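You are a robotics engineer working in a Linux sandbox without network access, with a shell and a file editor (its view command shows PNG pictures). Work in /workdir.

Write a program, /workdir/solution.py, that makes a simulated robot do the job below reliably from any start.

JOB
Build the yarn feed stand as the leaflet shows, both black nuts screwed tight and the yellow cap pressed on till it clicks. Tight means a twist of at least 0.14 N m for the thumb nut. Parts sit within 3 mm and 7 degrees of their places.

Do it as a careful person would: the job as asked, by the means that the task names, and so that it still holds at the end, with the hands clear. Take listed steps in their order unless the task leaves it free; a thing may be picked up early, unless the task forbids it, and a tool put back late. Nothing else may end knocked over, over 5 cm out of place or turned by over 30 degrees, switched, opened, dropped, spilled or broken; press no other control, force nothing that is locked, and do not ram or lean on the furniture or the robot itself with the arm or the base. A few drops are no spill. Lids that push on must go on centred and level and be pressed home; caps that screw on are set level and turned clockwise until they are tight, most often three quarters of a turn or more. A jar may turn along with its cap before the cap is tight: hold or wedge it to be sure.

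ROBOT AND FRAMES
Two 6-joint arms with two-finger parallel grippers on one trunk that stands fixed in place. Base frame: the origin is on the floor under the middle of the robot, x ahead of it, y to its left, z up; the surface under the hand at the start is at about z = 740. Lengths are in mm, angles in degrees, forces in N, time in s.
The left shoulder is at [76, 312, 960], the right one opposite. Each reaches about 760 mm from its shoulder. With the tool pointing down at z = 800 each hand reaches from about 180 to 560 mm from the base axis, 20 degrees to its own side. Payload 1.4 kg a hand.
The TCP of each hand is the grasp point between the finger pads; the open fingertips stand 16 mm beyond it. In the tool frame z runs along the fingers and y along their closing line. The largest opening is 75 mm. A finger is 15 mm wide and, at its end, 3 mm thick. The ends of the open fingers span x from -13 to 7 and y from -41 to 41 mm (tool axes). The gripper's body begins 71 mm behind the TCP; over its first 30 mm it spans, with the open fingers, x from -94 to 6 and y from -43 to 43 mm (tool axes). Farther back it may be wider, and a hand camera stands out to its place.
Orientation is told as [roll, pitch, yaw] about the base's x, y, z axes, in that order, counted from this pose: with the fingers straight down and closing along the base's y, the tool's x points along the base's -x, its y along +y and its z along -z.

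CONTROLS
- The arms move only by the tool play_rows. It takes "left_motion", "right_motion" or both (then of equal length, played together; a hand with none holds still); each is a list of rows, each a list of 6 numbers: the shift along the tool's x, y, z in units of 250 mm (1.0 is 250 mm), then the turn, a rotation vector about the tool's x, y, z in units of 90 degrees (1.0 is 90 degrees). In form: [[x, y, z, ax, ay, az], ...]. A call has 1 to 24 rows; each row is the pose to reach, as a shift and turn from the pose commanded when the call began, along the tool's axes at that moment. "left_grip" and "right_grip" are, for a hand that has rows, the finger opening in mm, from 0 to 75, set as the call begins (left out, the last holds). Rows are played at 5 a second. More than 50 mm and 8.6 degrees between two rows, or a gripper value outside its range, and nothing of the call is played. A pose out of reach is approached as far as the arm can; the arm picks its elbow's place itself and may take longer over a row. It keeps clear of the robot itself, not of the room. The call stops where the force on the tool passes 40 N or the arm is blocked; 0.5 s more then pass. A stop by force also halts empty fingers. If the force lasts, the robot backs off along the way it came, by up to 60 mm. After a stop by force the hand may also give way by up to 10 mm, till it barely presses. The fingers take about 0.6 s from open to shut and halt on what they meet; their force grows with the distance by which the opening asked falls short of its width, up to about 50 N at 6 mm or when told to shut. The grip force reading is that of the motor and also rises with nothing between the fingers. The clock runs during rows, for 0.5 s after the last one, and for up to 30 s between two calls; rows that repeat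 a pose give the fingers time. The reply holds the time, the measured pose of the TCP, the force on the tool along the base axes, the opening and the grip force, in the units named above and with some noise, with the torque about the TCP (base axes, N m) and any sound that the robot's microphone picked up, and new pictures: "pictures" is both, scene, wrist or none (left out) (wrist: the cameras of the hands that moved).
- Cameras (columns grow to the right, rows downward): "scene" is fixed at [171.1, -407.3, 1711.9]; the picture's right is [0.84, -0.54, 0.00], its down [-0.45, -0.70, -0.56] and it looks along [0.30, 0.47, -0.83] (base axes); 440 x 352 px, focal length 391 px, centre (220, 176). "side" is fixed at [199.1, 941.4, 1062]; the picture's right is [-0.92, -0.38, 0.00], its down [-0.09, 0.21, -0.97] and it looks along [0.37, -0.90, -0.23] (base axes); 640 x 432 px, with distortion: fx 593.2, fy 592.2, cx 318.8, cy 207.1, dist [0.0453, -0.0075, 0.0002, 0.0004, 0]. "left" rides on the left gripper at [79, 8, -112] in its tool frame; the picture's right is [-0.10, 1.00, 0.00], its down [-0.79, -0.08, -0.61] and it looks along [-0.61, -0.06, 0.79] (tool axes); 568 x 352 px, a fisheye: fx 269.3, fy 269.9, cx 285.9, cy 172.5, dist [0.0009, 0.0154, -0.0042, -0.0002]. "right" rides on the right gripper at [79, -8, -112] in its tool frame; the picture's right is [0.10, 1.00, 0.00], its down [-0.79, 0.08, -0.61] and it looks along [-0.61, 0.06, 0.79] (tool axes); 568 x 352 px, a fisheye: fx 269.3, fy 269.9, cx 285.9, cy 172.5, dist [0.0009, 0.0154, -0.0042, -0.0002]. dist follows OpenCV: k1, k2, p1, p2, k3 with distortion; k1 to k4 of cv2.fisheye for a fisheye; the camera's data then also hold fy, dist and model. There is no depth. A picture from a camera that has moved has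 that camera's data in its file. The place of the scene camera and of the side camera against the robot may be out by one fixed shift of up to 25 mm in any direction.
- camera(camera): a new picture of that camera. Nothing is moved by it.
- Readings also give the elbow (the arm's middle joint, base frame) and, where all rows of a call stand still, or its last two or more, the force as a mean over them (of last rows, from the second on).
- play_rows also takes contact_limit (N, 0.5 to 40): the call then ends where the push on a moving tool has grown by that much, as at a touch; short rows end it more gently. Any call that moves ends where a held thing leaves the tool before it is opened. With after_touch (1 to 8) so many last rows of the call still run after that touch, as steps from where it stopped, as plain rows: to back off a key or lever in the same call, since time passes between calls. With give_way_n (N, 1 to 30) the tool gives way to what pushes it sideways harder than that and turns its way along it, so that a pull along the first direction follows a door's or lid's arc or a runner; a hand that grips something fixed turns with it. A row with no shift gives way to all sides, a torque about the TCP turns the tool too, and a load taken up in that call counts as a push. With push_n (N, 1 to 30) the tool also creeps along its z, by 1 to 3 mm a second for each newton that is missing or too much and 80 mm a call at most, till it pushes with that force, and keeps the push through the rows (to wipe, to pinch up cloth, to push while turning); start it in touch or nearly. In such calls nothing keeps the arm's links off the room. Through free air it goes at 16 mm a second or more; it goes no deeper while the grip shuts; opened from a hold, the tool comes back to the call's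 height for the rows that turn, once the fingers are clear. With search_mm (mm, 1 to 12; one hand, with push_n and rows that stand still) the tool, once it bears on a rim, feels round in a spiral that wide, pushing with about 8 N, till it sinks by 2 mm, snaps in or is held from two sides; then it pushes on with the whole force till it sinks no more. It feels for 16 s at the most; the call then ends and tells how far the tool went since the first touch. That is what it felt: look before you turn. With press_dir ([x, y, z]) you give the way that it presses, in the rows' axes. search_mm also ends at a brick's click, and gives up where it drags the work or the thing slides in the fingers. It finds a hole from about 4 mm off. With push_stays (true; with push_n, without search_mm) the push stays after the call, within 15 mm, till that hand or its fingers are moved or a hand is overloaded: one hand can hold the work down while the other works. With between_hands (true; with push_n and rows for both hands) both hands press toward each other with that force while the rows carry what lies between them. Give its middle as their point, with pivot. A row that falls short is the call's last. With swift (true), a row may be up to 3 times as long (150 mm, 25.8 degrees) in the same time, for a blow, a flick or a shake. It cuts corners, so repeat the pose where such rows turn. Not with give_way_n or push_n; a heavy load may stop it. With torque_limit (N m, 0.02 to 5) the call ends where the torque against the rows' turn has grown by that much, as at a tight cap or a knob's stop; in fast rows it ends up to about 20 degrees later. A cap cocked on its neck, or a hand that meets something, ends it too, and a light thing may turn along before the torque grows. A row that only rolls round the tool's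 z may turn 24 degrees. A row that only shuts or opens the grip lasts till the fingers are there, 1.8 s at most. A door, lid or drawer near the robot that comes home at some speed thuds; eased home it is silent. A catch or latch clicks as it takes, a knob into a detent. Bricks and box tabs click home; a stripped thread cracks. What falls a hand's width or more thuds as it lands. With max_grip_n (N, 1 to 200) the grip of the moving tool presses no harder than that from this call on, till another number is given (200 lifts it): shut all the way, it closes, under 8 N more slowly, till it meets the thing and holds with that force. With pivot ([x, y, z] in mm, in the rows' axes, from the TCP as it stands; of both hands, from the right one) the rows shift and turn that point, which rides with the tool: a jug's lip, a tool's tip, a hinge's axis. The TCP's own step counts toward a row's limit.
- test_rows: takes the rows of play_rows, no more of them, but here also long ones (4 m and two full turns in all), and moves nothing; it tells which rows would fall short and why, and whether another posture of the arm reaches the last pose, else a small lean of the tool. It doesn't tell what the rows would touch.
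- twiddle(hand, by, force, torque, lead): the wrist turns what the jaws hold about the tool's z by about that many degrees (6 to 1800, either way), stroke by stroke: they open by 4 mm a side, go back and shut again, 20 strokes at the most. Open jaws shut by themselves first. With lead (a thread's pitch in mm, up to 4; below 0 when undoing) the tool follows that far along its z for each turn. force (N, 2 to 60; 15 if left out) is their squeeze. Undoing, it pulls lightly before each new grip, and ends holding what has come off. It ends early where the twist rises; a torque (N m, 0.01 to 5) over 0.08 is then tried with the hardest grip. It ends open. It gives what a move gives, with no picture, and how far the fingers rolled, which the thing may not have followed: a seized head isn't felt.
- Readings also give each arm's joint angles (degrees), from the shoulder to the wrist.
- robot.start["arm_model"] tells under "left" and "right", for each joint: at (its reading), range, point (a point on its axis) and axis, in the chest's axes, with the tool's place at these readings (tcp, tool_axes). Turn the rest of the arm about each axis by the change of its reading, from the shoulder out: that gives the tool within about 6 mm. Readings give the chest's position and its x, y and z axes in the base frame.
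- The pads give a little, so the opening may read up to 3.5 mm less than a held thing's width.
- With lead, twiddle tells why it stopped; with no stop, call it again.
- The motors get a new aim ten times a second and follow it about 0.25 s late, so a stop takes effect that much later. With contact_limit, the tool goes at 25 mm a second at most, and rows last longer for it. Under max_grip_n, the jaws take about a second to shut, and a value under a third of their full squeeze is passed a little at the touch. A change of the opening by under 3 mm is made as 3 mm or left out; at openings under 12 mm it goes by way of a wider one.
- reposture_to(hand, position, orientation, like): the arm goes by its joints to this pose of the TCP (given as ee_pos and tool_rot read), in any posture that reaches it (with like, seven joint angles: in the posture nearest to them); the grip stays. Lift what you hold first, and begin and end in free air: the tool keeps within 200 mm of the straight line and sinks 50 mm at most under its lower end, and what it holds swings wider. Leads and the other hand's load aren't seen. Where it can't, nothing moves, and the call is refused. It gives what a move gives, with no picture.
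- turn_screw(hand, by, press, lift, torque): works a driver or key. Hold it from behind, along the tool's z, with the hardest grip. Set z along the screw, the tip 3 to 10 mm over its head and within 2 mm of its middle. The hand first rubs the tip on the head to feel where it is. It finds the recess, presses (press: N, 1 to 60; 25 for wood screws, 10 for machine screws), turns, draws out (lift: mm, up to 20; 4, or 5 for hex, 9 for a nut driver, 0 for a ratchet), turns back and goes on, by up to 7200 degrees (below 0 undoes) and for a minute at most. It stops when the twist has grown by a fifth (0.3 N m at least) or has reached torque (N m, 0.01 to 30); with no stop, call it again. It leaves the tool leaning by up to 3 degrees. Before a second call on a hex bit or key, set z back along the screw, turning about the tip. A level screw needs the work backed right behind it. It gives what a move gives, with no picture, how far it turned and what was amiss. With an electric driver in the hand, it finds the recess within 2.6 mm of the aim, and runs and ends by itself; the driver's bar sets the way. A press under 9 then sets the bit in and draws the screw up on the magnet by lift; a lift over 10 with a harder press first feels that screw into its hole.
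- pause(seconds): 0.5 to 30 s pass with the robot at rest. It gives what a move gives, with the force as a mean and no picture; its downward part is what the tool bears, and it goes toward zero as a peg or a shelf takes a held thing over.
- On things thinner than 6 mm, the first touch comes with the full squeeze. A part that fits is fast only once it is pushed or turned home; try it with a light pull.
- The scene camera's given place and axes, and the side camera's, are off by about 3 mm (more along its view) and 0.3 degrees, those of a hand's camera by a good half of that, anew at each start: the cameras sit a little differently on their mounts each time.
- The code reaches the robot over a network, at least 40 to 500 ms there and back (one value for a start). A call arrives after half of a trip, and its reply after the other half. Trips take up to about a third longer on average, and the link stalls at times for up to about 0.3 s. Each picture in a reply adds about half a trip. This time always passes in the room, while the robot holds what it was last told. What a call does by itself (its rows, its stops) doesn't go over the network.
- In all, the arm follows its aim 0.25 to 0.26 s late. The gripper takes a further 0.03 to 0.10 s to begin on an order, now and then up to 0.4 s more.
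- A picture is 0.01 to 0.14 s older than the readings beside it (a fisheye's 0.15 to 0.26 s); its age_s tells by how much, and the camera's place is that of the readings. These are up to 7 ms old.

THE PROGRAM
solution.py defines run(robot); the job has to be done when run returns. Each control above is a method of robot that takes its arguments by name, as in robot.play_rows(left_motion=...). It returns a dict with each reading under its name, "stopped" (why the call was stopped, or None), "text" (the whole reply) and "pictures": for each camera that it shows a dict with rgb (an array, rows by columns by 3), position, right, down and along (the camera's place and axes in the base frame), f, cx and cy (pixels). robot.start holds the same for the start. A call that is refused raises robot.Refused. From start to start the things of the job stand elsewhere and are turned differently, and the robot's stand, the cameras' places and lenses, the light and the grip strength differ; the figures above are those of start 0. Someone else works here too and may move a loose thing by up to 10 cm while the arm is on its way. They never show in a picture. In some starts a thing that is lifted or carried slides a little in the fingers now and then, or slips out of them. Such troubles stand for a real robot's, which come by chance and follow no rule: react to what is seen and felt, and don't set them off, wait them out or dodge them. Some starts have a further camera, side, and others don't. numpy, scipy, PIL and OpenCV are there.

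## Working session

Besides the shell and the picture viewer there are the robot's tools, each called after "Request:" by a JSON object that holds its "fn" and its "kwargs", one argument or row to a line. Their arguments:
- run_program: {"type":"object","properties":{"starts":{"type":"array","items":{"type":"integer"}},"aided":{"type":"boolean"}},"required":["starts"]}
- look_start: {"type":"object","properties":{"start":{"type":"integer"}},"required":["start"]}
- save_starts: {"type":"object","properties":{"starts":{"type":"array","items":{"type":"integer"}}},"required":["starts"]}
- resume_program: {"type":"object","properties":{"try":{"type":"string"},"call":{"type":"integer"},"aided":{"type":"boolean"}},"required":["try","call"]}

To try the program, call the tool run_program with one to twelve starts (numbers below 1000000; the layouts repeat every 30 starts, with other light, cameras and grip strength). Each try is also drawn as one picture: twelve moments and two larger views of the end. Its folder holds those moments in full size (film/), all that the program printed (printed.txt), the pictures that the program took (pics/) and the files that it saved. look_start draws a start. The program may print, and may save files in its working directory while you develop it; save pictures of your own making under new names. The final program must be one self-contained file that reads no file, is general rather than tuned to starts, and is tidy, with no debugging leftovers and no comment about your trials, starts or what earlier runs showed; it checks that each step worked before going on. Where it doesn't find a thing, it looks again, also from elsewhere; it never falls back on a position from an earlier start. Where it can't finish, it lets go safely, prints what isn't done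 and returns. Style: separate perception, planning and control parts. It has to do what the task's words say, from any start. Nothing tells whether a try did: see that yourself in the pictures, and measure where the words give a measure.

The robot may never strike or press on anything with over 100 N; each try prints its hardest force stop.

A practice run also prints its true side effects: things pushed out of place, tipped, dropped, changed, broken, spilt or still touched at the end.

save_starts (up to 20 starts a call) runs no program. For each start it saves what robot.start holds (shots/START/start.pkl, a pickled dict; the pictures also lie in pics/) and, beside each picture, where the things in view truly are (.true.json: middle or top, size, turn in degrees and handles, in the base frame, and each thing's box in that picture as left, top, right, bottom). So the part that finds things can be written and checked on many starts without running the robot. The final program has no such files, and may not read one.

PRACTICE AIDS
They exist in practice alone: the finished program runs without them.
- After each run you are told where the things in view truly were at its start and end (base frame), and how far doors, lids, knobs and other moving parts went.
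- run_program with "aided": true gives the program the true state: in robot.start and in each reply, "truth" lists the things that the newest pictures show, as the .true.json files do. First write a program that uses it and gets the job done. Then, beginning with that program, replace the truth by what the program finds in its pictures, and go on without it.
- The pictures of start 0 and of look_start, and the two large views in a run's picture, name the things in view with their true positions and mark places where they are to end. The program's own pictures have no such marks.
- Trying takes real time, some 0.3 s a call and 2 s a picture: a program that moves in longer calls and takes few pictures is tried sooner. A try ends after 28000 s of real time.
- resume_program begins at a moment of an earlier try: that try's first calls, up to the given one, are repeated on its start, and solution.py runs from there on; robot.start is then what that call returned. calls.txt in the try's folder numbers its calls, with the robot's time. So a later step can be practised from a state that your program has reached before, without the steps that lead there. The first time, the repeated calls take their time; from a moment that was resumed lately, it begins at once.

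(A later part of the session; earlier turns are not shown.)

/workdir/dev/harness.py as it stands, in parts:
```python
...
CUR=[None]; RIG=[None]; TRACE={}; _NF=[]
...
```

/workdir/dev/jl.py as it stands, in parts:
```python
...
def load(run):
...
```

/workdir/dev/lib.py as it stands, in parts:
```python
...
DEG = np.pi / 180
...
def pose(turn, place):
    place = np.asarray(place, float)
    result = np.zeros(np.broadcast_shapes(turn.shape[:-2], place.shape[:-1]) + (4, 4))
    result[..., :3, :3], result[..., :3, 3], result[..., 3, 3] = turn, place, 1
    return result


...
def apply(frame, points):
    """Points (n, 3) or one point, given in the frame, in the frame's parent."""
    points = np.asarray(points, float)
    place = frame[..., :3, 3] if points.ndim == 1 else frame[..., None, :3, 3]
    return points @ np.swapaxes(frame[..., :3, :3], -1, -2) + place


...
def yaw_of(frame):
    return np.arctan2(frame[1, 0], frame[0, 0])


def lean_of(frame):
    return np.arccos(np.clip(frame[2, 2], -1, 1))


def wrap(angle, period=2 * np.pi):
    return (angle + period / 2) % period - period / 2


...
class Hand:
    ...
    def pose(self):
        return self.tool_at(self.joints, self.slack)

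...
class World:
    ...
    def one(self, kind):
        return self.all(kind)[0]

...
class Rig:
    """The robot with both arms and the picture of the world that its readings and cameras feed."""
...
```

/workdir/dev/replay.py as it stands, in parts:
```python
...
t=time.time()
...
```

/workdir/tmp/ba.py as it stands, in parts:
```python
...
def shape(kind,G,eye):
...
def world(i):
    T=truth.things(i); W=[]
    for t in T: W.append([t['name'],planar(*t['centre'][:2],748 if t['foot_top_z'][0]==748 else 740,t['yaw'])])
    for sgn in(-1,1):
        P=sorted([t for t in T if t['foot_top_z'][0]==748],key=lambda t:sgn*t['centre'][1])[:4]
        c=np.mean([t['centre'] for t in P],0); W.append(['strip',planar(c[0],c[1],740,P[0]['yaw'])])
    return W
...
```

```bash
cd /workdir && sed -n 330,660p src/c_perception.py
```

```text
        edges = shape.edges(invert(self.frame)[:3, 3])
        points = np.vstack([edges[:, :3], shape.inside, shape.around])
        role = np.repeat([0, 1, 2], [len(edges), len(shape.inside), len(shape.around)])
        lengths, depths, hits = self.first_hits(points)
        shown = view.shows(view.project(apply(self.frame, points)))
        alike = np.array([solid.colour == shape.colour for solid in shape.solids]
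                         + [solid.colour == shape.colour for _, solid in self.others] + [False])[hits]
        own = (hits >= 0) & (hits < len(shape.solids))
        self.edges = edges[(shown & (depths > lengths - 0.4))[role == 0]]
        self.inside = points[shown & (role == 1) & own & alike]
        self.around = points[shown & (role == 2) & ~own & ~alike & (depths > lengths)]
        self.exposure = (shown & own)[role == 1].mean()
        self.length = self.outline()[2].sum()

    def outline(self):
        """The edge samples' pixels, normals and lengths in the picture."""
        pixels = self.view.project(apply(self.frame, self.edges[:, :3]))
        along = (self.view.project(apply(self.frame, self.edges[:, :3] + 0.01 * self.edges[:, 3:])) - pixels) * 100
        lengths = np.linalg.norm(along, axis=1) + 1e-9
        return pixels, along[:, ::-1] * [1, -1] / lengths[:, None], np.minimum(lengths, 4)

    def flow(self, points):
        """The points' pixels, and how these move with each number of a twist of the shape."""
        nudges = np.vstack([np.zeros(6), np.eye(6) * 1e-4])
        pixels = self.view.project(apply(self.frame @ twist(nudges), points))
        return pixels[0], (pixels[1:] - pixels[0]) * 1e4

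    def blur(self, cov):
        """By how many pixels the edges are uncertain."""
        flow = self.flow(self.edges[:, :3])[1]
        return np.sqrt(np.einsum("ink,ij,jnk->n", flow, cov, flow).mean())

    def visible(self):
        return self.length > 25 and len(self.edges) >= 12

    def search(self):
        """Narrows down the pose by drawing from its uncertainty and keeping the best draws."""
        cov, precision = self.cov, np.linalg.inv(self.cov + spread(0.3, 0.2 * DEG))
        for _ in range(7):
            if not self.visible() or (blur := self.blur(cov)) < 1.0:
                return
            values, vectors = np.linalg.eigh(cov)
            draws = RANDOM.normal(size=(1500 if blur > 4 else 500, 6)) * np.sqrt(np.abs(values)) @ vectors.T * 1.3
            draws[0] = 0
            away = draws + untwist(invert(self.prior) @ self.frame)
            merit = self.merit(draws, 3.0 if blur > 6 else 1.5 if blur > 2 else 1.0)
            best = draws[np.argsort(0.006 * (away @ precision * away).sum(1) - merit)[:12]]
            self.frame = self.frame @ twist(best[:2].mean(0))
            cov = 0.7 * np.cov(best.T) + 0.1 * cov
            self.render()

    def merit(self, draws, blur):
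        def pixels(points):
            centre, flow = self.flow(points)
            return self.view.index(centre + np.tensordot(draws, flow, 1))

        some = slice(None, None, len(self.edges) // 250 + 1)
        _, normals, lengths = (part[some] for part in self.outline())
        direction = np.round(np.arctan2(normals[:, 1], normals[:, 0]) * 8 / np.pi).astype(int) % 8
        merit = self.view.edge_maps(blur)[(direction, *pixels(self.edges[some, :3]))] @ lengths / lengths.sum()
        for points, weight in ((self.inside, 0.4), (self.around, -0.3)):
            if self.shape.colour and len(points) > 8:
                merit += weight * self.view.colour(self.shape.colour)[pixels(points[:70])].mean(1)
        return merit

    def refine(self):
        """Fits the edges to a fraction of a pixel and rates the result."""
        for reach in (2.0, 1.5, 1.0, 1.0):
            if not self.visible():
                return
            pixels, normals, lengths = self.outline()
            offsets, contrast = self.view.find_edges(pixels, normals, reach)
            slope = np.einsum("ink,nk->ni", self.flow(self.edges[:, :3])[1], normals)
            clear = np.clip((contrast - 0.025) / 0.1, 0, 1)
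            weights = lengths / 4 * clear / (1 + (offsets / (0.45 * reach)) ** 2) / 0.4 ** 2
            information, pull = slope.T @ (slope * weights[:, None]), slope.T @ (weights * offsets)
            to_prior = untwist(invert(self.frame) @ self.prior)
            step = np.linalg.solve(np.eye(6) + self.cov @ information, self.cov @ pull + to_prior)
            self.measured = self.frame @ twist(step), np.linalg.solve(
                information + np.diag(np.repeat([1e-3, 1.0], 3)), pull - information @ step)
            self.frame = self.frame @ twist(step)
        self.information = np.linalg.solve(np.eye(6) + information @ self.model_error(), information)
        away = untwist(invert(self.prior) @ self.frame) + self.measured[1]
        self.surprise = away @ np.linalg.solve(np.eye(6) + self.information @ self.cov, self.information @ away)
        self.edge_share = lengths @ ((np.abs(offsets - slope @ step) < 0.8) & (contrast > 0.045)) / lengths.sum()
        self.colour_share, around = (self.coloured(points) for points in (self.inside, self.around))
        self.contrast = self.colour_share - around

    def coloured(self, points):
        if not self.shape.colour or len(points) < 4:
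            return 0.5
        return self.view.colour(self.shape.colour)[self.view.index(self.view.project(apply(self.frame, points)))].mean()

    def model_error(self):
        """What slightly wrong sizes and edges make of the pose, however many samples there are."""
        middle = self.edges[:, :3].mean(0)
        sight = middle - invert(self.frame)[:3, 3]
        slip = 0.07 + 0.1 * np.linalg.norm(sight) / self.view.focal[0]
        share = 1.3 * slip / np.sqrt(((self.edges[:, :3] - middle) ** 2).sum(1).mean())
        cov = spread(slip, share)
        cov[:3, :3] += np.outer(sight, sight) * share ** 2
        carry = adjoint(shift(*middle))
        return carry @ cov @ carry.T

    def confirmed(self):
        return (self.visible() and self.surprise < 40 and self.edge_share > 0.45
                and self.edge_share + self.colour_share / 2 > 0.75)

    def doubtful(self):
        return self.length > 90 and self.exposure > 0.3 and (self.edge_share < 0.72 or self.surprise > 25)

    def absent(self):
        return self.length > 55 and self.exposure > 0.7 and self.edge_share < 0.4 and self.colour_share < 0.15

    def convincing(self):
        needed = 0.78 if self.shape.size < 45 else 0.66
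        return (self.length > 55 and self.exposure > 0.55 and self.edge_share > needed and self.contrast > 0.4
                and self.on_table())

    def on_table(self):
        """Whether the bare ground round the foot has the table's colour; this rules out printed likenesses."""
        foot = self.shape.around * [1.2, 1.2, 0]
        pixels = self.view.project(apply(self.frame, foot))
        bare = self.view.shows(pixels) & (self.first_hits(foot)[2] < 0)
        return bare.mean() < 0.25 or self.view.colour("table")[self.view.index(pixels[bare])].mean() > 0.35


class World:
    """All things and both hands, kept up to date from the hand cameras' pictures."""

    def __init__(self, start):
        self.belief = Belief()
        self.hands = {side: Hand(self.belief, start, side) for side in ("left", "right")}
        self.things = [Thing(self.belief, kind) for kind, count in KIT.items() for _ in range(count)]
        self.things.append(Thing(self.belief, "mast"))

    def all(self, kind):
        return [thing for thing in self.things if thing.kind == kind]

    def one(self, kind):
        return self.all(kind)[0]

    def standing(self):
        return [thing for thing in self.things if thing.known and not thing.held_by()]

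    def held(self, hand):
        return next((thing for thing in self.things if thing.held_by() is hand), None)

    def solids(self, without=()):
        """The known things' solids as (frame, solid)."""
        frames = [(thing.pose, thing) for thing in self.things if thing.known and thing not in without]
        return [(frame, solid) for frame, thing in frames for solid in thing.shape.solids]

    def room_round(self, thing, frames):
        """The gap between a thing at each of these poses and all others."""
        points = apply(frames, thing.shape.inside)
        return np.min([solid.distance(apply(invert(frame), points)).min(-1)
                       for frame, solid in self.solids([thing])], axis=0)

    def relation(self, thing, hand):
        """The thing's pose in the hand's camera, and that pose's slope in the state."""
        frame = thing.pose
        return invert(hand.camera) @ frame, adjoint(invert(frame)) @ (thing.slope() - hand.camera_slope())

    def match(self, thing, view, play=0.0):
        frame, slope = self.relation(thing, view.hand)
        solids = self.solids([thing]) + [pair for hand in self.hands.values() for pair in hand.solids()]
        camera = view.hand.camera
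        others = [(invert(place) @ camera, solid) for place, solid in solids]
        sight = apply(frame, thing.shape.centre)
        sight_line = sight / np.linalg.norm(sight)
        others = [(back, solid) for back, solid in others
                  if np.linalg.norm(np.cross(solid.centre - back[:3, 3], back[:3, :3] @ sight_line))
                  < solid.radius + 1.3 * thing.shape.size + 30]
        match = Match(view, thing.shape, frame, slope @ self.belief.cov @ slope.T + play, others)
        match.search()
        match.refine()
        return match

    def accept(self, thing, match):
        fitted, rest = match.measured

        def predict():
            frame, slope = self.relation(thing, match.view.hand)
            return slope, untwist(invert(frame) @ fitted) + rest

        self.belief.fuse(predict, match.information)

    def rematch(self, thing, match):
        """Tries whether the thing fits clearly better if it has shifted, and if so takes that in."""
        play = thing.play()
        wider = self.match(thing, match.view, play)
        better = wider.confirmed() and wider.edge_share > max(0.7, match.edge_share + 0.15 * (match.surprise < 40))
        if better:
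            thing.loosen(play)
            self.accept(thing, wider)
        return better

    def track(self, thing, views, may_shift=True):
        """Updates a known thing. Gives True if it is seen, False if it should have been, else None."""
        seen = None
        for view in views:
            match = self.match(thing, view)
            if may_shift and not thing.seated and match.doubtful() and self.rematch(thing, match):
                self.track(thing, [other for other in views if other is not view], may_shift=False)
                return True
            if match.confirmed():
                self.accept(thing, match)
                seen = True
            elif not seen and match.visible() and match.exposure > 0.5:
                seen = False
                if may_shift and thing.loose() and match.absent():
                    thing.lose()
                    break
        return seen

    @staticmethod
    def in_sight(thing, view):
        points = apply(invert(view.hand.camera) @ thing.pose, thing.shape.inside)
        return view.shows(view.project(points)).mean() > 0.1 and np.linalg.norm(points, axis=1).min() < 650

    def support(self, places):
        """Height of the surface at these places: the table, a strip or the base plate."""
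        heights = np.full(len(places), TABLE_Z)
        for thing in self.all("strip") + self.all("base"):
            if thing.known:
                slab = thing.shape.solids[0]
                over = (np.abs(apply(invert(thing.pose), places)[:, :2]) < slab.corners.max(0)[:2]).all(1)
                heights[over] = TABLE_Z + slab.corners[:, 2].max()
        return heights

    def candidates(self, shape, view, loose):
        """Upright poses at which the view has the shape's colour inside its outline and not round it."""
        colour, camera = view.colour(shape.colour), view.hand.camera
        pixels = np.argwhere(colour > 0.6)[:, ::-1]
        rays = view.rays(pixels) @ camera[:3, :3].T
        rays = rays[(rays[:, 2] < -0.3) & view.shows(pixels)]
        if len(rays) < 15:
            return []
        rays = rays[RANDOM.integers(len(rays), size=5000)]
        yaws = RANDOM.uniform(0, shape.period, len(rays))
        points = (rotation(np.outer(yaws, UP)) @ RANDOM.choice(shape.inside, len(rays))[..., None])[..., 0]
        heights = TABLE_Z
        for _ in range(2):
            places = camera[:3, 3] + rays * ((heights + points[:, 2] - camera[2, 3]) / rays[:, 2])[:, None] - points
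            heights = self.support(places) if loose else heights
        frames = upright(places, yaws)[(places[:, 0] > 150) & (places[:, 0] < 880) & (np.abs(places[:, 1]) < 600)]
        inside, around = (colour[view.index(view.project(apply(invert(camera) @ frames, points[:50])))].mean(1)
                          for points in (shape.inside, shape.around))
        merit, found = inside - around, []
        while len(found) < 6 and len(merit) and merit.max() > 0.2:
            found.append(frames[merit.argmax()])
            near = np.linalg.norm(frames[:, :3, 3] - found[-1][:3, 3], axis=1) < max(12, 0.3 * shape.size)
            merit[near & (frames[:, :3, 0] @ found[-1][:3, 0] > (0.9 if shape.period > np.pi else -2))] = 0
        return found

    def free(self, thing, frame):
        """Whether the thing would stand clear of all known things there."""
        points = apply(frame, thing.shape.inside)
        return all((solid.distance(apply(invert(place), points)) < 0).mean() < 0.1
                   for place, solid in self.solids([other for other in self.things if thing in (other, other.parent)]))

    def discover(self, thing, view):
        """Looks all over the view for a thing whose place is not known."""
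        shape, rated = thing.shape, []
        loose = thing.kind not in FIXTURES
        sway = 2 + shape.size / 14
        cov = spread((sway, sway, 0.2), (0, 0, 6 * DEG * bool(shape.period)))
        for frame in self.candidates(shape, view, loose):
            thing.put(None, frame, cov)
            match = self.match(thing, view)
            if match.convincing() and self.free(thing, view.hand.camera @ match.frame):
                rated.append((match.edge_share + match.contrast / 2, frame, match))
        thing.known = False
        if rated:
            _, frame, match = max(rated, key=lambda entry: entry[0])
            thing.put(None, frame, 4 * cov)
            self.accept(thing, match)
        return thing.known

    def discover_mast(self, view):
        """The mast has no colour to go by, so it is looked for in its block and in the socket."""
        mast = self.one("mast")
        for kind, foot in (("block", (0, 0, MAST_IN_BLOCK)), ("base", (*SOCKET, PLATE_TOP + 1))):
            if self.one(kind).known:
                mast.put(self.one(kind), shift(*foot), spread(0.3, DEG))
                if mast.last_seen is None and kind == "block":
                    return
                match = self.match(mast, view)
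                if match.confirmed() and match.length > 150 and match.edge_share > 0.75:
                    return self.accept(mast, match)
        mast.known = False

    def relocate(self, fixture, view):
        """A fixture that does not show where it stood may have been moved; if it is not found, it stays."""
        frame, state = fixture.local, (self.belief.mean.copy(), self.belief.cov.copy())
        found = self.discover(fixture, view)
        if not found:
            fixture.local, fixture.known, (self.belief.mean, self.belief.cov) = frame, True, state
        return found

    def survey(self, views):
        """Tracks what is known and looks for the rest. Tells for each thing what tracking has given."""
        seen = {thing: self.track(thing, [view for view in views if self.in_sight(thing, view)])
                for thing in self.things if thing.known}
        for view in views:
            for thing in seen:
                if thing.kind in FIXTURES and seen[thing] is False:
                    seen[thing] = self.relocate(thing, view)
            seen.update(dict.fromkeys(self.discover_all(view), True))
        return seen

    def discover_all(self, view):
        """Looks for the missing things, first for the base and for what the parts lie on; gives those found."""
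        missing = [thing for thing in self.things if not thing.known]
        for kind in KIT:
            first = {"base": [], "strip": self.all("base")}.get(kind, self.all("base") + self.all("strip"))
            for thing in self.all(kind):
                if not thing.known and all(other.known for other in first) and not self.discover(thing, view):
                    break
        if not self.one("mast").known:
            self.discover_mast(view)
        return [thing for thing in missing if thing.known]
```

```bash
cd /workdir && cat dev/harness.py dev/exp12.py dev/mock.py dev/ed.py dev/build.py dev/st.py; ls runs | tail -30
```

```text
import pickle,time,os,traceback,io,zlib,base64
np.set_printoptions(precision=2,suppress=True,linewidth=200)
CUR=[None]; RIG=[None]; TRACE={}; _NF=[]
def note(*w):
    if not _NF: _NF.append(open('notes.txt','w'))
    print('[%d %.0f]'%(CUR[0].n,CUR[0].t),*w,file=_NF[0],flush=True)
class Logged:
    def __init__(s,robot): s.r=robot; s.start=robot.start; s.log=[]; s.Refused=robot.Refused; s.n=0; s.t=0; s.first=0
    def __getattr__(s,name):
        if name.startswith('__') or name=='r': raise AttributeError(name)
        def f(**k):
            r=getattr(s.r,name)(**k); s.n=getattr(s.r,'at',None) if REPLAY else s.n+1; s.log.append((name,k,r)); s.t=r.get('time_s',s.t)
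            RANDOM.bit_generator.state=np.random.default_rng(s.n).bit_generator.state
            if r.get('stopped'): note('STOPPED',r['stopped'][:70])
            if r.get('heard'): note('HEARD',r['heard'])
            for l in r['text'].split('\n'):
                if 'out of reach' in l: note('SHORT',l)
            return r
        return f
    def save(s): pickle.dump((s.start,s.log),open('log.pkl','wb')); open('first.txt','w').write(str(s.first))
REPLAY=False
def run(robot):
    robot=Logged(robot); CUR[0]=robot
    try: experiment(robot)
    except Exception: print(traceback.format_exc()[-600:]); note('CRASH',traceback.format_exc())
    if not REPLAY: robot.save()
_read=Rig.read
def _rd(self,reply): _read(self,reply); RIG[0]=self
Rig.read=_rd
_lose=Thing.lose
def _ls(self): note('LOST',self.kind,self.pose[:3,3].round()); _lose(self)
Thing.lose=_ls
_disc=World.discover
def _dc(self,thing,view,*a,**k):
    r=_disc(self,thing,view,*a,**k)
    if r and CUR[0].n>12: note('FOUND',thing.kind,thing.pose[:3,3].round())
    return r
World.discover=_dc
_rem=World.rematch
def _rm(self,thing,match):
    b=thing.pose; r=_rem(self,thing,match)
    if r: note('shifted',match.view.hand.side,thing.kind,(untwist(invert(b)@thing.pose)*[1,1,1,57,57,57]).round(1),'%.2f %.0f'%(match.edge_share,match.surprise))
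    return r
World.rematch=_rm
class _Pk(pickle.Pickler):
    def persistent_id(s,o):
        if isinstance(o,type) and globals().get(o.__name__) is o: return ('c',o.__name__)
        if isinstance(o,Logged): return ('r',0)
        if isinstance(o,Shape): return ('s',[k for k,v in SHAPES.items() if v is o][0])
class _Un(pickle.Unpickler):
    def persistent_load(s,p): return globals()[p[1]] if p[0]=='c' else CUR[0] if p[0]=='r' else SHAPES[p[1]]
def checkpoint(job,name=''):
    if not REPLAY: _Pk(open('ck_%d.pkl'%CUR[0].n,'wb')).dump((CUR[0].n,job,RANDOM.bit_generator.state))
    note('checkpoint',name)
CKPT=None
def restore():
    n,job,RANDOM.bit_generator.state=_Un(io.BytesIO(zlib.decompress(base64.b64decode(CKPT)))).load(); CUR[0].n=CUR[0].first=n; return job
STEPS=range(15)
_co=Job.carry_out
def _carry(self,kind,side,place,fit): checkpoint(self,kind+' '+side); return _co(self,kind,side,place,fit)
Job.carry_out=_carry
_init=Trouble.__init__
def _ti(self,*a): note('TROUBLE',*a); _init(self,*a)
Trouble.__init__=_ti
def experiment(robot):
    if CKPT: j=restore()
    else:
        j=Job(robot); j.survey(); j.steps=[j.steps[i] for i in STEPS]
    try:
        while j.steps:
            j.carry_out(*j.steps[0]); j.steps.pop(0)
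        note('DONE')
    except Trouble as t: print('GAVE UP',t)
    j.leave()
"""kinematic dry run of the whole job from the truths: mock.py [-m SEED] [-s steps] layouts"""
import os,sys
os.environ['OMP_NUM_THREADS']=os.environ['OPENBLAS_NUM_THREADS']='1'
sys.path.insert(0,'/workdir/dev'); sys.path.insert(0,'/workdir/tmp')
import lib,time,traceback
from lib import *
from t2 import setup
lib.checkpoint=lambda *a:None
V='-v' in sys.argv
def note(*w):
    if V: print(*w)
lib.note=note
JOB=[None]; STAT={}
def play(self,aims,opening=None,**k):
    q=self.hand.joints
    for a in aims: q=np.clip(q,a-self.LAG,a+self.LAG)
    STAT['t']+=len(aims)*.2+.8
    self.aim=np.array(aims[-1]); w=self.hand.opening
    if opening is not None:
        w=opening; tip=apply(self.hand.pose,(0,0,6))
        if opening==0:
            for t in JOB[0].world.things:
                if t.known and t.kind not in FIXTURES and t.shape.solids[0].distance(apply(invert(t.pose),tip))<(8 if t.kind in('cap','thumb nut') else 2):
                    w=12.9 if t.kind=='guide bar' and abs(self.hand.pose[2,1])>.7 else handling_of(t).width
                if t.known and t.kind.endswith('cone') and t.shape.solids[1].distance(apply(invert(t.pose),apply(self.hand.pose,(5,0,11))))<0: w=22
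        if k.get('max_grip_n')==200: JOB[0].rig.clicks+=0
    self.hand.joints,self.hand.opening=q,w; self.hand.slack=np.clip(q-self.aim,-.45*DEG,.45*DEG)
    JOB[0].rig.clicks+=1
    return None
Arm.play=play
Arm.read=lambda s,r:s.__dict__.update(force=np.zeros(3),torque=np.zeros(3))
Rig.look=lambda self,*a:{t:True for t in self.world.things if t.known}
Thing.doubt=lambda s,o:0.
Thing.centred_in=lambda s,h:None
Hand.touches=lambda *a:None
Job.tighten=lambda *a:True
_turn=getattr(Job,"turn",None)
Job.turn=lambda self,*a:(_turn(self,*a),a[1][2,3]<TABLE_Z+61.2)[1]
_route=Planner.route
def route(self,goal,*a,**k):
    start=self.hand.joints
    try: c=_route(self,goal,*a,**k)
    except Trouble:
        if V: print('start',start/DEG,'goal',goal/DEG,self.clearance(np.array([start,goal])))
        STAT['fail']=(self,goal); raise
    g=self.clearance(self.steps([start,*c],12,4*DEG)); ends=self.clearance(np.array([start,goal]))
    if g.min()<min(ends.min(),12)-3: STAT['tight'].append('%s %.0f(%.0f,%.0f)'%(sys._getframe(2).f_code.co_name,g.min(),*ends))
    return c
Planner.route=route
def dry(i,steps=None,seed=None):
    j=JOB[0]=setup(i); out=[]; t0=time.time(); STAT.update(t=0,tight=[])
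    for a in j.arms.values(): a.hand.joints=a.aim=a.plan.home()
    rng=np.random.default_rng(seed)
    for n,(kind,side,place,fit) in enumerate(j.steps):
        c=[t for t in j.world.all(kind) if t.loose()]
        if not c: out.append('no '+kind); continue
        th=max(c,key=lambda t:t.pose[1,3]*j.arms[side].plan.outward)
        if steps and n not in steps: j.lodge(th,place,place.rest); continue
        if seed is not None and kind!='mast':
            for _ in range(200):
                a=rng.uniform(0,7); f=shift(*(rng.uniform(40,100)*np.array([np.cos(a),np.sin(a)])))@th.pose@upright([0,0,0],rng.uniform(-.5,.5))
                f[2,3]=j.world.support(f[None,:3,3])[0]
                if j.world.room_round(th,f[None]@shift(z=2.1))[0]>(12 if f[2,3]==TABLE_Z else 2.5) and f[0,3]<760: th.local=f; break
        at=th.pose[:3,3].round()
        try: fit(th,place)
        except Trouble as e:
            out.append('%d %s: %s [%s]'%(n,at[:2],e,'>'.join(f.name for f in traceback.extract_tb(e.__traceback__)[2:-1])))
            if V: raise
            j.lodge(th,place,place.rest)
            for a in j.arms.values(): a.hand.joints=a.aim=a.plan.home()
    if out or STAT['tight'] or V: print(i,'sim %.0f cpu %.0f'%(STAT['t'],time.time()-t0),out,STAT['tight'],flush=True)
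if __name__=='__main__':
    a=[x for x in sys.argv[1:] if x!='-v']; seed=steps=None
    while a and a[0][0]=='-':
        if a[0]=='-m': seed=int(a[1])
        else: steps=list(map(int,a[1].split(',')))
        a=a[2:]
    for i in map(int,a) if a else range(30): dry(i,steps,None if seed is None else seed+i)
def sub(f,a,b,n=1):
    import glob
    f=glob.glob('/workdir/src/'+f+'*')[0]
    s=open(f).read(); assert s.count(a)>=1,(f,a); assert n!=1 or s.count(a)==1,(f,a,s.count(a)); open(f,'w').write(s.replace(a,b))
def cut(f,a,b,new):
    """replace from the start of a up to (not including) b"""
    import glob
    f=glob.glob('/workdir/src/'+f+'*')[0]
    s=open(f).read(); assert s.count(a)==1,(f,a,s.count(a)); i=s.index(a); j=s.index(b,i+1) if b else len(s); open(f,'w').write(s[:i]+new+s[j:])
"""build.py [dev file | RUN:CALL ...] : concatenates src/*.py (+ dev extras, + a checkpoint) into solution.py"""
import glob,sys,zlib,base64
src=''.join(open(f).read() for f in sorted(glob.glob('/workdir/src/*.py')))
open('/workdir/dev/lib.py','w').write(src)
if len(sys.argv)>1 and sys.argv[1]=='lib': sys.exit()
for f in sys.argv[1:]:
    if ':' in f:
        r,n=f.split(':'); d=sorted(glob.glob('/workdir/runs/'+r+'*'))[-1]
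        src+='\nCKPT=%r\n'%base64.b64encode(zlib.compress(open(d+'/ck_%s.pkl'%n,'rb').read()))
    else: src+='\n\n'+open('/workdir/dev/'+f).read()
open('/workdir/solution.py','w').write(src)
"""st.py RUNPREFIX : per-step effort (lands/rubs), tighten readings, press force, odd events"""
import sys,glob,re
for d in sorted(glob.glob('/workdir/runs/'+sys.argv[1]+'*')):
    steps=[]; odd={}
    for l in open(d+'/notes.txt'):
        w=l.split('] ',1)[-1].strip()
        if w.startswith('checkpoint') and w.split()[-1] in('left','right'): steps.append(dict(k=w.split()[1][:2],land=0,ten=0,tight=[],press=0))
        if not steps: continue
        s=steps[-1]
        if w.startswith('land'): s['land']+=1
        if w.startswith('tenon'): s['ten']+=1
        if w.startswith('press'): s['press']=w.split()[1]
        if w.startswith('tighten'): s['tight'].append(max(map(float,re.findall(r'-?\d\.\d*',w))))
        for k in('STOPPED','SHORT','LOST','TROUBLE','CRASH','DONE'):
            if w.startswith(k): odd[k]=odd.get(k,0)+1
        if w.startswith('HEARD'): odd[w[6:]]=odd.get(w[6:],0)+1
    print(d.split('start')[-1],' '.join('%s%d'%(s['k'],s['land'])+('t%d'%s['ten'] if s['ten'] else '')+(str(s['tight']).replace(' ','').replace('0.','.') if s['tight'] else '')+('p%s'%s['press'] if s['press'] else '') for s in steps),' '.join('%s:%d'%(k[:5],v) for k,v in odd.items()))
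018_start38
018_start39
018_start40
018_start41
019_start0
020_start0
021_start42
021_start43
021_start44
021_start45
021_start46
021_start48
021_start49
021_start50
021_start51
021_start52
021_start53
021_start54
022_start47
022_start55
022_start56
022_start57
022_start58
022_start59
022_start60
022_start61
022_start62
022_start63
022_start64
022_start65
```

```bash
cd /workdir && python3 dev/st.py 022; for s in 63 64; do echo == $s; awk '/checkpoint bar presented/{f=1} f' runs/022_start$s/notes.txt | cut -c1-170 | head -120; done
```

```text
47 te1 te1 wa1 wa1 br1 br1 th10[.28,.35] th1[.1,.43] co1 co1 re0 SHORT:1 TROUB:10 LOST:6 STOPP:2
55 te1 te1 wa1 wa1 br1 br1 th2[.31] th1[.09,.08,.08,.1,.07,.06,.08,.07,.07,.09] TROUB:9 STOPP:4
56 te1 te1 wa1 wa1 br1 br1 th1[.32] th2[.1,.34] co1 co1 re1 bl1 ma1 gu1t1 ca1p12 snap:1 DONE:1
57 te2 te1 wa1 wa1 br1 br1 th1[.09,.38] th1[.09,.35] co1 co1 re1 bl1 ma1 gu4t3 ca1p14 SHORT:1 TROUB:2 LOST:1 snap:1 DONE:1
58 te1 te1 wa1 wa1 br1 br1 th1[.3] th1[.32] co1 co1 re1 bl1 ma1 gu1t1 ca5p16 LOST:1 snap:1 DONE:1
59 te1 te1 wa1 wa1 br1 br1 th1[.28] th1[.08,.07,.36] co1 co1 re1 bl1 ma1 gu1t1 ca1p4 snap:1 DONE:1
60 te1 te1 wa1 wa1 br1 br1 th1[.28,.4] th1[.08,.37] co1 co1 re1 bl1 ma1 gu2t5 ca1p12 LOST:1 snap:1 DONE:1
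61 te1 te1 wa1 wa1 br1 br1 th2[.31] th1[.08,.31] co1 co1 re1 bl1 ma1 gu2t7 ca1p14 snap:1 DONE:1
62 te1 te1 wa1 wa1 br1 br1 th1[.41] th1[.09,.33] co1 co1 re1 bl1 ma1 gu1t1 ca1p14 snap:1 DONE:1
63 te1 te1 wa1 wa1 br1 br1 th1[.28] th1[.1,.33] co1 co1 re1 bl1 ma1 gu6t9 ca1p18 snap:1 DONE:1
64 te1 te1 wa1 wa1 br1 br1 th1[.08,.34] th1[.11,.38] co1 co1 re1 bl1 ma1 gu4t15 ca1p14 STOPP:1 TROUB:2 LOST:1 SHORT:1 snap:1 DONE:1
65 te1 te1 wa1 wa1 br1 br1 th1[.09,.3] th1[.11,.36] co1 co2 re1 bl1 ma1 gu3t1 ca10p18 STOPP:2 TROUB:7 LOST:1 snap:1 DONE:1
== 63
[531 1258] checkpoint bar presented
[532 1262]    land [2.06 0.98] 0.0 0.0 [-2.2 -1.7  1.3]
[533 1268]    rub [ 1.22 -1.52] 0.4 0.4 [-0.6 -0.7  1.7]
[534 1273]    rub [-1.71 -3.59] 0.5 0.5 [-0.7 -2.   2.1]
[536 1278] held guide bar True True [ 39.13   6.63 -29.74] 12.8 0.88
[537 1282]    land [0.91 0.42] -0.6 -0.6 [-1.1 -0.8  1.4]
[538 1287]    rub [-0.05 -0.56] 0.1 0.1 [-1.1 -1.6  1.9]
[539 1292]    rub [-1.68 -1.44] 0.1 0.1 [-0.8 -1.1  2.1]
[542 1299] held guide bar True True [ 38.92   6.59 -29.59] 12.8 0.85
[543 1303]    land [0.42 0.84] -0.1 -0.1 [-2.9 -1.5  0.9]
[544 1309]    rub [-1.72 -1.18] 0.2 0.2 [-1.1 -1.4  2.3]
[545 1314]    rub [0.26 0.21] 0.5 0.5 [-2.1 -1.3  2.3]
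[547 1319] held guide bar True True [ 38.63   6.55 -29.42] 12.8 0.86
[548 1323]    land [0.48 0.8 ] -0.0 -0.0 [-1.4 -0.9  1.1]
[549 1328]    rub [ 1.19 -0.14] 0.7 0.7 [-1.4 -2.6  3.4]
[550 1334]    rub [ 2.86 -0.15] 0.5 0.5 [-0.4 -1.4  2.7]
[553 1340] held guide bar True True [ 39.43   6.54 -30.34] 12.8 0.87
[554 1344]    land [0.45 0.41] 0.0 0.0 [-2.3 -1.8  1.9]
[555 1350]    rub [ 1.07 -0.25] 0.3 0.3 [-0.9 -1.1  3.2]
[556 1355]    rub [ 0.51 -0.69] 0.7 0.7 [-1.9 -2.   2.8]
[558 1360] held guide bar True True [ 39.76   6.52 -30.73] 12.8 0.87
[559 1364]    land [1.27 0.44] 9.5 9.5 [-1.2 -1.2  0. ]
[560 1366]    tenon [1.1  0.33] -0.5 [-2.26 -1.66  2.83]
[561 1371]    rub [-0.78 -0.63] -0.5 [-0.4 -1.2  1.8]
[562 1372]    tenon [-0.73 -0.36] -0.5 [-1.55 -1.3   2.14]
[563 1378]    rub [-2.77 -1.51] -0.6 [-1.2 -0.8  1.7]
[564 1380]    tenon [-1.52 -1.02] -0.3 [-1.93 -1.05  2.6 ]
[565 1385]    rub [-2.3  -1.01] -0.5 [-0.1 -0.6  2.4]
[566 1386] shifted right guide bar [-1.9  0.5 -0.9 -3.9  0.  -0.3] 0.69 1
[566 1386] held guide bar True True [ 40.4    7.35 -30.65] 12.8 0.93
[567 1388]    tenon [-0.54  0.5 ] -0.3 [-2.57 -2.21  2.54]
[568 1394]    rub [-1.83 -1.75] -0.1 [-0.2 -0.1  2.6]
[569 1395]    tenon [-1.41 -1.69] -0.1 [-2.05 -1.79  1.92]
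[570 1401]    rub [ 1.72 -0.95] 0.4 [-0.2 -0.5  2.1]
[571 1402]    tenon [-0.64 -1.07] 0.5 [-2.69 -2.86  1.57]
[572 1408]    rub [-2.22 -2.05] 0.3 [ 0.  -0.4  1.9]
[573 1409] held guide bar True True [ 39.72   7.41 -30.11] 12.8 0.92
[574 1411]    tenon [-0.44 -0.66] 0.3 [-0.64 -0.23  0.46]
[575 1416]    rub [-1.71 -0.96] 0.5 [-1.3 -0.7  2.3]
[576 1418]    tenon [-0.32  0.01] 0.5 [-1.31 -1.04  0.95]
[577 1424]    rub [ 0.23 -0.58] 0.6 [-0.4  0.6  2.2]
[578 1425]    tenon [ 0.43 -0.31] 0.3 [-1.51 -0.63  0.4 ]
[579 1431]    rub [-0.42 -1.17] 12.9 [-0.1  0.4  1. ]
[580 1432]    lower [-0.87  0.3  -0.39] [-2.25 -2.32  2.82]
[582 1434] held guide bar True True [ 40.79   7.38 -31.49] 12.8 0.54
[582 1434] check on [0.32 0.48 0.56]
[586 1440] confirm True [-0.15  0.53  0.45] 0.1
[586 1440] checkpoint cap right
[586 1440] plan right cap 45
[592 1457] take cap [-4.71 -0.53 -0.22]
[594 1462] take cap [-4.23  0.63 -0.26]
[596 1467] take cap [-1.97 -1.19  0.07]
[598 1471] take cap [-1.96 -1.29  0.65]
[600 1475]   shut True 20.9 [12.06  0.07 16.05]
[606 1488] held cap True True [11.22  0.12 17.77] 20.9 0.59
[608 1493] held cap True True [11.05  0.11 18.  ] 20.9 0.37
[608 1493] checkpoint cap held
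[609 1497]    land [-0.44  2.67] -0.7 -0.7 [-3.2 -2.  -0.6]
[610 1502]    rub [ 0.16 -3.19] 7.5 7.5 [-0.4  0.1  1. ]
[612 1505]   press 4 [-1.1 -0.2  5.9] [-0.03  0.   -0.03]
[613 1506]   press 6 [-1.8 -0.7  6.3] [ 0.02  0.02 -0.02]
[614 1507]   press 8 [-0.6 -1.1  9.1] [-0.02 -0.01  0.01]
[615 1509]   press 10 [-3.  -3.1 10. ] [ 0.01 -0.02  0.02]
[616 1510]   press 12 [-2.5 -0.1 12.7] [-0.01  0.    0.01]
[617 1511]   press 14 [-1.8 -1.7 15.3] [0.03 0.01 0.05]
[618 1512]   press 16 [-1.1 -1.  16.4] [ 0.05 -0.03  0.02]
[619 1514] HEARD snap
[619 1514]   press 18 [-2.6 -2.2 19.5] [ 0.01 -0.04  0.05]
[623 1521] confirm True [ 0.05 -0.    1.51] 1.1
[623 1521] DONE
== 64
[559 1266] checkpoint bar presented
[560 1269]    land [-0.27  2.29] -0.7 -0.7 [-1.7 -0.6  1. ]
[561 1275]    rub [-1.63  0.34] -0.2 -0.2 [-0.5  0.   3.3]
[562 1280]    rub [-1.31  0.46] -0.2 -0.2 [-0.9 -0.8  2.1]
[564 1285] held guide bar True True [ 43.02   5.99 -35.86] 12.6 1.03
[565 1288]    land [0.8  2.64] -0.4 -0.4 [-1.2  0.5  0.9]
[566 1294]    rub [-0.5   1.07] -0.4 -0.4 [ 0.2 -0.1  2.3]
[567 1299]    rub [1.92 0.69] -0.2 -0.2 [ 0.1 -0.5  2.9]
[570 1306] held guide bar True True [ 42.31   5.98 -35.31] 12.6 0.91
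[571 1309]    land [-0.03  1.02] 9.3 9.3 [-1.4  0.   0.8]
[572 1311]    tenon [-0.11  0.52] -1.0 [-0.59 -0.67  2.64]
[573 1316]    rub [ 0.21 -2.87] -0.9 [ 1.4 -0.1  2.1]
[574 1318]    tenon [ 0.2  -0.01] -1.2 [-2.33 -2.32  1.56]
[575 1323]    rub [ 0.76 -1.51] -1.3 [1.  0.5 1.8]
[576 1325]    tenon [-0.05 -0.  ] -1.3 [-2.06 -2.44  1.86]
[577 1330]    rub [ 2.7  -3.17] -1.1 [-0.1 -0.2  3. ]
[578 1331] held guide bar True True [ 42.72   5.93 -35.29] 12.6 0.94
[579 1333]    tenon [-0.47  0.52] -1.1 [0.51 0.56 2.39]
[580 1339]    rub [-0.1   0.52] -1.2 [-0.4 -1.1  3.5]
[581 1340]    tenon [-0.16  0.98] -1.4 [0.13 0.58 1.98]
[582 1346]    rub [-0.49  0.67] -1.2 [ 0.1 -0.6  3. ]
[583 1347]    tenon [-0.46  0.86] -1.5 [ 0.44 -0.38  1.14]
[584 1352]    rub [2.12 1.87] -1.6 [-0.5 -0.8  2.5]
[585 1353] held guide bar True True [ 43.05   5.94 -35.54] 12.6 0.93
[586 1356]    tenon [0.6  1.42] -1.3 [1.43 1.53 0.04]
[587 1361]    rub [-1.49 -0.64] -1.2 [ 0.3 -1.3  2.5]
[588 1362]    tenon [-1.28 -0.16] -1.1 [1.46 1.42 0.13]
[589 1368]    rub [ 0.7  -0.35] -1.3 [-0.7 -0.1  2.1]
[590 1369]    tenon [-1.09 -0.03] -1.0 [0.91 0.87 0.28]
[591 1375]    rub [-2.64 -1.22] -1.3 [-0.8 -0.9  3. ]
[592 1376] held guide bar True True [ 42.23   5.89 -34.97] 12.6 0.9
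[593 1378]    tenon [0.83 1.55] -1.2 [ 0.2  -0.28  0.89]
[594 1383]    rub [0.09 0.84] -1.2 [-0.7 -1.   3.8]
[595 1385]    tenon [0.13 1.02] -1.1 [ 0.22 -0.05  0.67]
[596 1390]    rub [-0.94  0.4 ] -1.4 [-0.7 -1.1  2.4]
[597 1392]    tenon [ 0.04 -0.28] -1.1 [0.31 0.27 0.42]
[598 1397]    rub [1.77 0.23] -1.1 [-1.5  0.   3.7]
[599 1398] held guide bar True True [ 42.54   5.86 -34.99] 12.6 0.92
[599 1398] TROUBLE the bar does not go over the tenon
[608 1413] shifted right guide bar [-4.9  1.1 -1.1 -1.4  0.3  0. ] 0.76 53
[608 1413] held guide bar True True [ 43.83   6.94 -34.74] 12.6 0.52
[610 1418] held guide bar True True [ 44.4    6.99 -34.94] 12.6 0.53
[610 1418] checkpoint bar presented
[611 1422]    land [0.36 0.12] 10.5 10.5 [-1.3 -0.7  0.2]
[612 1423]    tenon [-0.87 -1.26] 0.3 [-1.7  -2.01  3.07]
[613 1428]    rub [1.35 0.11] -0.0 [0.6 1.4 2.6]
[614 1430]    tenon [-0.33 -1.06] 0.2 [-1.84 -1.69  1.33]
[615 1436]    rub [ 1.93 -1.02] 0.4 [ 0.1 -0.6  2.7]
[616 1437]    tenon [ 0.3  -0.77] -0.1 [-2.1  -1.92  1.05]
[617 1442]    rub [-1.1  -2.17] 13.0 [-0.1  0.6  0.6]
[618 1444]    lower [ 0.12 -0.42  0.02] [-2.22 -2.06  2.77]
[620 1446] held guide bar True True [ 44.62   6.96 -35.13] 12.6 0.33
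[620 1446] check on [0.19 0.82 0.73]
[624 1452] confirm True [0.77 0.76 0.8 ] 1.5
[624 1452] checkpoint cap right
[624 1452] plan right cap 40
[630 1471] take cap [-4.19  0.69  2.16]
[632 1476] take cap [-0.4   0.78  1.34]
[634 1479]   shut True 21.0 [ 8.73  0.19 18.06]
[638 1490] held cap True True [ 9.69  0.05 16.65] 21.0 0.5
[640 1495] held cap True True [ 9.83 -0.   16.55] 21.0 0.34
[640 1495] checkpoint cap held
[641 1498]    land [0.28 1.49] -1.1 -1.1 [-1.8 -0.2  0.5]
[642 1504]    rub [ 2.32 -2.14] 7.1 7.1 [-0.5 -0.8  0.3]
[644 1506]   press 4 [-2.6 -2.   4.8] [-0.03  0.01  0.  ]
[645 1508]   press 6 [-3.3 -2.4  5. ] [-0.03  0.02  0.01]
[646 1509]   press 8 [-3.  -1.   8.8] [-0.05  0.05  0.02]
[647 1510]   press 10 [-2.7 -1.9 10.9] [-0.02  0.05 -0.04]
[648 1511]   press 12 [-1.6 -1.3 13. ] [ 0.   -0.01  0.  ]
[649 1512] HEARD snap
[649 1512]   press 14 [-3.2 -1.5 16.3] [-0.09  0.02  0.04]
[653 1519] confirm True [ 0.09 -0.23  1.66] 0.7
[653 1519] DONE
```

```bash
cd /workdir && cat dev/tr.py dev/ov.py dev/replay.py; python3 - <<'E'
import pickle
s,log=pickle.load(open('runs/022_start63/log.pkl','rb'))
print(len(log))
for i in (530,535,541):
    r=log[i][2]
    print(i+1,log[i][0],list(r.get('pictures',{})),[t for t in r.get('truth',[]) if t.get('name','') in ('guide bar','mast') or 'bar' in str(t.get('name')) or 'mast' in str(t.get('name'))])
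E
```

```text
"""tr.py RUN side a b [thing name parts...] : calls with opening, tcp, force and the truths that changed"""
import sys,glob,pickle,numpy as np
d=sorted(glob.glob('/workdir/runs/'+sys.argv[1]+'*'))[-1]; S,L=pickle.load(open(d+'/log.pkl','rb')); first=int(open(d+'/first.txt').read())
side,a,b=sys.argv[2],int(sys.argv[3]),int(sys.argv[4]); names=sys.argv[5:]; known=set()
for n in range(max(first+1,a-12),min(b,first+len(L))+1):
    name,k,r=L[n-1-first]; new=[]
    for t in r.get('truth') or []:
        key=(t['name'],*map(int,t['centre']),int(t['yaw']),t['tilt'])
        if key not in known and any(x in t['name'] for x in names): new.append(key)
        known.add(key)
    if n>=a:
        rows=k.get(side+'_motion')
        print(n,'%.0f'%r['time_s'],name[:4],len(rows) if rows else '-','g%s'%k[side+'_grip'] if side+'_grip' in k else '','pic' if k.get('pictures') else '',np.round(r[side+'_ee_pos']).astype(int),r[side+'_gripper_width'],np.round(r[side+'_ft_force']).astype(int),(r['stopped'] or '')[15:60],r.get('heard',''),*new)
"""ov.py RUN FROMCK CALL[:side][@x,y,w] ... : replays run from checkpoint and draws the model after each of these calls -> tmp/m.png"""
import sys,glob,pickle,os,time,io
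os.environ['OMP_NUM_THREADS']=os.environ['OPENBLAS_NUM_THREADS']='1'
import numpy as np,cv2
d=sorted(glob.glob('/workdir/runs/'+sys.argv[1]+'*'))[-1]
S,LOG=pickle.load(open(d+'/log.pkl','rb'))
G={}; os.makedirs('/tmp/rp',exist_ok=True); os.chdir('/tmp/rp')
exec(compile(open(os.environ.get('SOL',d+'/solution.py')).read(),'solution.py','exec'),G)
ck=int(sys.argv[2]); first=int(open(d+'/first.txt').read()) if os.path.exists(d+'/first.txt') else 0; G['REPLAY']=True
want=[]
for a in sys.argv[3:]:
    a,_,c=a.partition('@'); n,_,s=a.partition(':'); want.append((int(n),s,[int(v) for v in c.split(',')] if c else None))
class End(BaseException): pass
class Fake:
    class Refused(Exception): pass
    start=S; n=at=max(ck,first)
    def __getattr__(s,name):
        def f(**k):
            while k.get('pictures') and s.n-first<len(LOG) and not LOG[s.n-first][1].get('pictures'): s.n+=1
            if s.n>=max(w[0] for w in want) or s.n-first>=len(LOG): raise End
            if k.get('pictures') or not LOG[s.n-first][1].get('pictures'): s.n+=1
            s.at=s.n; return LOG[s.n-first-1][2]
        return f
if ck:
    import zlib,base64
    G['CKPT']=base64.b64encode(zlib.compress(open(d+'/ck_%d.pkl'%ck,'rb').read()))
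ims=[]; fake=Fake()
W=G['World']; sv=W.survey; acc=W.accept
def accept(self,thing,m):
    b=thing.pose; acc(self,thing,m)
    if any(w[0]==fake.n for w in want): print(fake.n,m.view.hand.side,thing.kind,'share %.2f %.2f len %d sur %.0f'%(m.edge_share,m.colour_share,m.length,getattr(m,'surprise',0)),'moved',(G['untwist'](G['invert'](b)@thing.pose)*[1,1,1,57,57,57]).round(1))
W.accept=accept
def survey(self,views):
    r=sv(self,views)
    for view,(n,s,c) in [(v,w) for w in want for v in views]:
        if n==fake.n and s in('',view.hand.side[0]):
            im=(np.clip(view.rgb/1.9,0,1)**.8*255).astype(np.uint8)[...,::-1]
            x,y,w=c or (284,176,568); h=w*352//568; sc=640/w
            x,y=567-x,351-y
            M=np.array([[-sc,0,320+sc*x],[0,-sc,198+sc*y]]); big=cv2.warpAffine(im,M,(640,396),flags=cv2.INTER_CUBIC)
            for t in self.things:
                if t.known:
                    cam=view.hand.camera; fr=G['invert'](cam)@t.pose
                    others=[(G['invert'](p)@cam,so) for p,so in self.solids([t])+[q for h_ in self.hands.values() for q in h_.solids()]]
                    m=G['Match'](view,t.shape,fr,None,others)
                    for p in view.project(G['apply'](fr,m.edges[:,:3])):
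                        cv2.circle(big,tuple((M@np.r_[p,1]*8).astype(int)),6,{True:(0,255,255),False:(0,0,255),None:(255,0,255)}[r.get(t)],-1,cv2.LINE_AA,3)
            cv2.putText(big,'%d %s'%(n,view.hand.side),(5,18),0,.6,(0,255,255),2); ims.append(big)
    return r
W.survey=survey
if os.environ.get('PRE'): exec(os.environ['PRE'],G)
try: G['run'](fake)
except End: pass
cols=2
while len(ims)%cols: ims.append(ims[0]*0)
if ims: cv2.imwrite('/workdir/tmp/m.png',np.vstack([np.hstack(ims[i:i+cols]) for i in range(0,len(ims),cols)]))
if os.environ.get('POST'): G['LOG']=LOG; exec(os.environ['POST'],G)
"""replay.py RUN [code to run at the end]: runs solution.py against a run's logged replies"""
import sys,glob,pickle,os,time
os.environ['OMP_NUM_THREADS']=os.environ['OPENBLAS_NUM_THREADS']='1'
d=sorted(glob.glob('/workdir/runs/'+sys.argv[1]+'*'))[-1]
S,LOG=pickle.load(open(d+'/log.pkl','rb'))
class End(BaseException): pass
class Fake:
    class Refused(Exception): pass
    start=S; n=0; stop=int(os.environ.get('STOP',len(LOG)))
    def __getattr__(s,name):
        def f(**k):
            if s.n>=s.stop: raise End
            r=LOG[s.n][2]; s.n+=1; return r
        return f
os.makedirs('/tmp/rp',exist_ok=True); os.chdir('/tmp/rp')
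G={}; exec(compile(open(os.environ.get('SOL','/workdir/solution.py')).read(),'solution.py','exec'),G)
if os.environ.get('PRE'): exec(os.environ['PRE'],G)
t=time.time()
try: G['run'](Fake())
except End: print('log ended',round(time.time()-t),'s')
if len(sys.argv)>2: G['LOG']=LOG; exec(sys.argv[2],G)
625
531 play_rows ['right', 'left'] [{'name': 'square mast', 'centre': [550.0, 30.0, 846.0], 'size': [18.0, 18.0, 183.0], 'yaw': -93.0, 'tilt': 0, 'foot_top_z': [754.0, 937.0]}, {'name': 'guide bar', 'centre': [549.0, 27.0, 944.0], 'size': [210.0, 24.0, 13.0], 'yaw': 87.0, 'tilt': 2, 'foot_top_z': [936.0, 952.0]}, {'name': 'mast cap', 'centre': [573.0, -274.0, 748.0], 'size': [22.0, 22.0, 17.0], 'yaw': -76.0, 'tilt': 0, 'foot_top_z': [740.0, 757.0]}]
536 play_rows ['right', 'left'] [{'name': 'square mast', 'centre': [550.0, 30.0, 846.0], 'size': [18.0, 18.0, 183.0], 'yaw': -93.0, 'tilt': 0, 'foot_top_z': [754.0, 937.0]}, {'name': 'guide bar', 'centre': [552.0, 27.0, 938.0], 'size': [210.0, 24.0, 13.0], 'yaw': 87.0, 'tilt': 4, 'foot_top_z': [929.0, 948.0]}, {'name': 'mast cap', 'centre': [573.0, -274.0, 748.0], 'size': [22.0, 22.0, 17.0], 'yaw': -76.0, 'tilt': 0, 'foot_top_z': [740.0, 757.0]}]
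542 play_rows ['right', 'left'] [{'name': 'square mast', 'centre': [550.0, 30.0, 845.0], 'size': [18.0, 18.0, 183.0], 'yaw': -92.0, 'tilt': 0, 'foot_top_z': [754.0, 937.0]}, {'name': 'guide bar', 'centre': [551.0, 25.0, 944.0], 'size': [210.0, 24.0, 13.0], 'yaw': 88.0, 'tilt': 3, 'foot_top_z': [935.0, 952.0]}, {'name': 'mast cap', 'centre': [573.0, -274.0, 748.0], 'size': [22.0, 22.0, 17.0], 'yaw': -76.0, 'tilt': 0, 'foot_top_z': [740.0, 757.0]}]
```

```bash
cd /workdir && cat > dev/rel.py <<'E'
# PRE hook: at each look print estimated and true offset of a held thing from its carrier
import numpy as _np
_look=Rig.look
_A,_B=__import__('os').environ.get('AB','guide bar,mast').split(',')
def _lk(self,*arms):
    r=_look(self,*arms)
    rep=CUR[0].log[-1][2]; T={t['name']:t for t in rep.get('truth',[])}
    a=[t for n,t in T.items() if _A.split()[-1] in n]; b=[t for n,t in T.items() if n=='square mast']
    th=self.world.one(_A); m=self.world.one(_B)
    if a and b:
        e=apply(th.pose,th.shape.centre)-apply(m.pose,[0,0,177]); 
        print(CUR[0].n,'est',e.round(1),'true',_np.array(a[0]['centre'])-b[0]['centre']-[0,0,85.6],'mast tilt est %.1f true %d'%(lean_of(m.pose)/DEG,b[0]['tilt']),(m.pose[:2,2]*85).round(1),'bar tilt %.1f %d'%(lean_of(th.pose)/DEG,a[0]['tilt']),'yaw %.1f %.0f'%(wrap(yaw_of(th.pose)-yaw_of(m.pose),np.pi/2)/DEG,wrap(a[0]['yaw']-b[0]['yaw'],90)),r.get(th),r.get(m))
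    return r
Rig.look=_lk
E
ls runs/022_start63/ck* runs/022_start64/ck*; grep checkpoint runs/022_start63/notes.txt | tail -5;  grep checkpoint runs/022_start64/notes.txt | tail -6
```

```text
runs/022_start63/ck_10.pkl
runs/022_start63/ck_119.pkl
runs/022_start63/ck_140.pkl
runs/022_start63/ck_258.pkl
runs/022_start63/ck_34.pkl
runs/022_start63/ck_372.pkl
runs/022_start63/ck_399.pkl
runs/022_start63/ck_424.pkl
runs/022_start63/ck_449.pkl
runs/022_start63/ck_471.pkl
runs/022_start63/ck_496.pkl
runs/022_start63/ck_531.pkl
runs/022_start63/ck_55.pkl
runs/022_start63/ck_586.pkl
runs/022_start63/ck_608.pkl
runs/022_start63/ck_77.pkl
runs/022_start63/ck_98.pkl
runs/022_start64/ck_10.pkl
runs/022_start64/ck_118.pkl
runs/022_start64/ck_155.pkl
runs/022_start64/ck_281.pkl
runs/022_start64/ck_31.pkl
runs/022_start64/ck_400.pkl
runs/022_start64/ck_424.pkl
runs/022_start64/ck_449.pkl
runs/022_start64/ck_475.pkl
runs/022_start64/ck_501.pkl
runs/022_start64/ck_526.pkl
runs/022_start64/ck_53.pkl
runs/022_start64/ck_559.pkl
runs/022_start64/ck_610.pkl
runs/022_start64/ck_624.pkl
runs/022_start64/ck_640.pkl
runs/022_start64/ck_75.pkl
runs/022_start64/ck_97.pkl
[471 1120] checkpoint mast right
[496 1172] checkpoint guide bar left
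[531 1258] checkpoint bar presented
[586 1440] checkpoint cap right
[608 1493] checkpoint cap held
[501 1130] checkpoint mast right
[526 1181] checkpoint guide bar left
[559 1266] checkpoint bar presented
[610 1418] checkpoint bar presented
[624 1452] checkpoint cap right
[640 1495] checkpoint cap held
```

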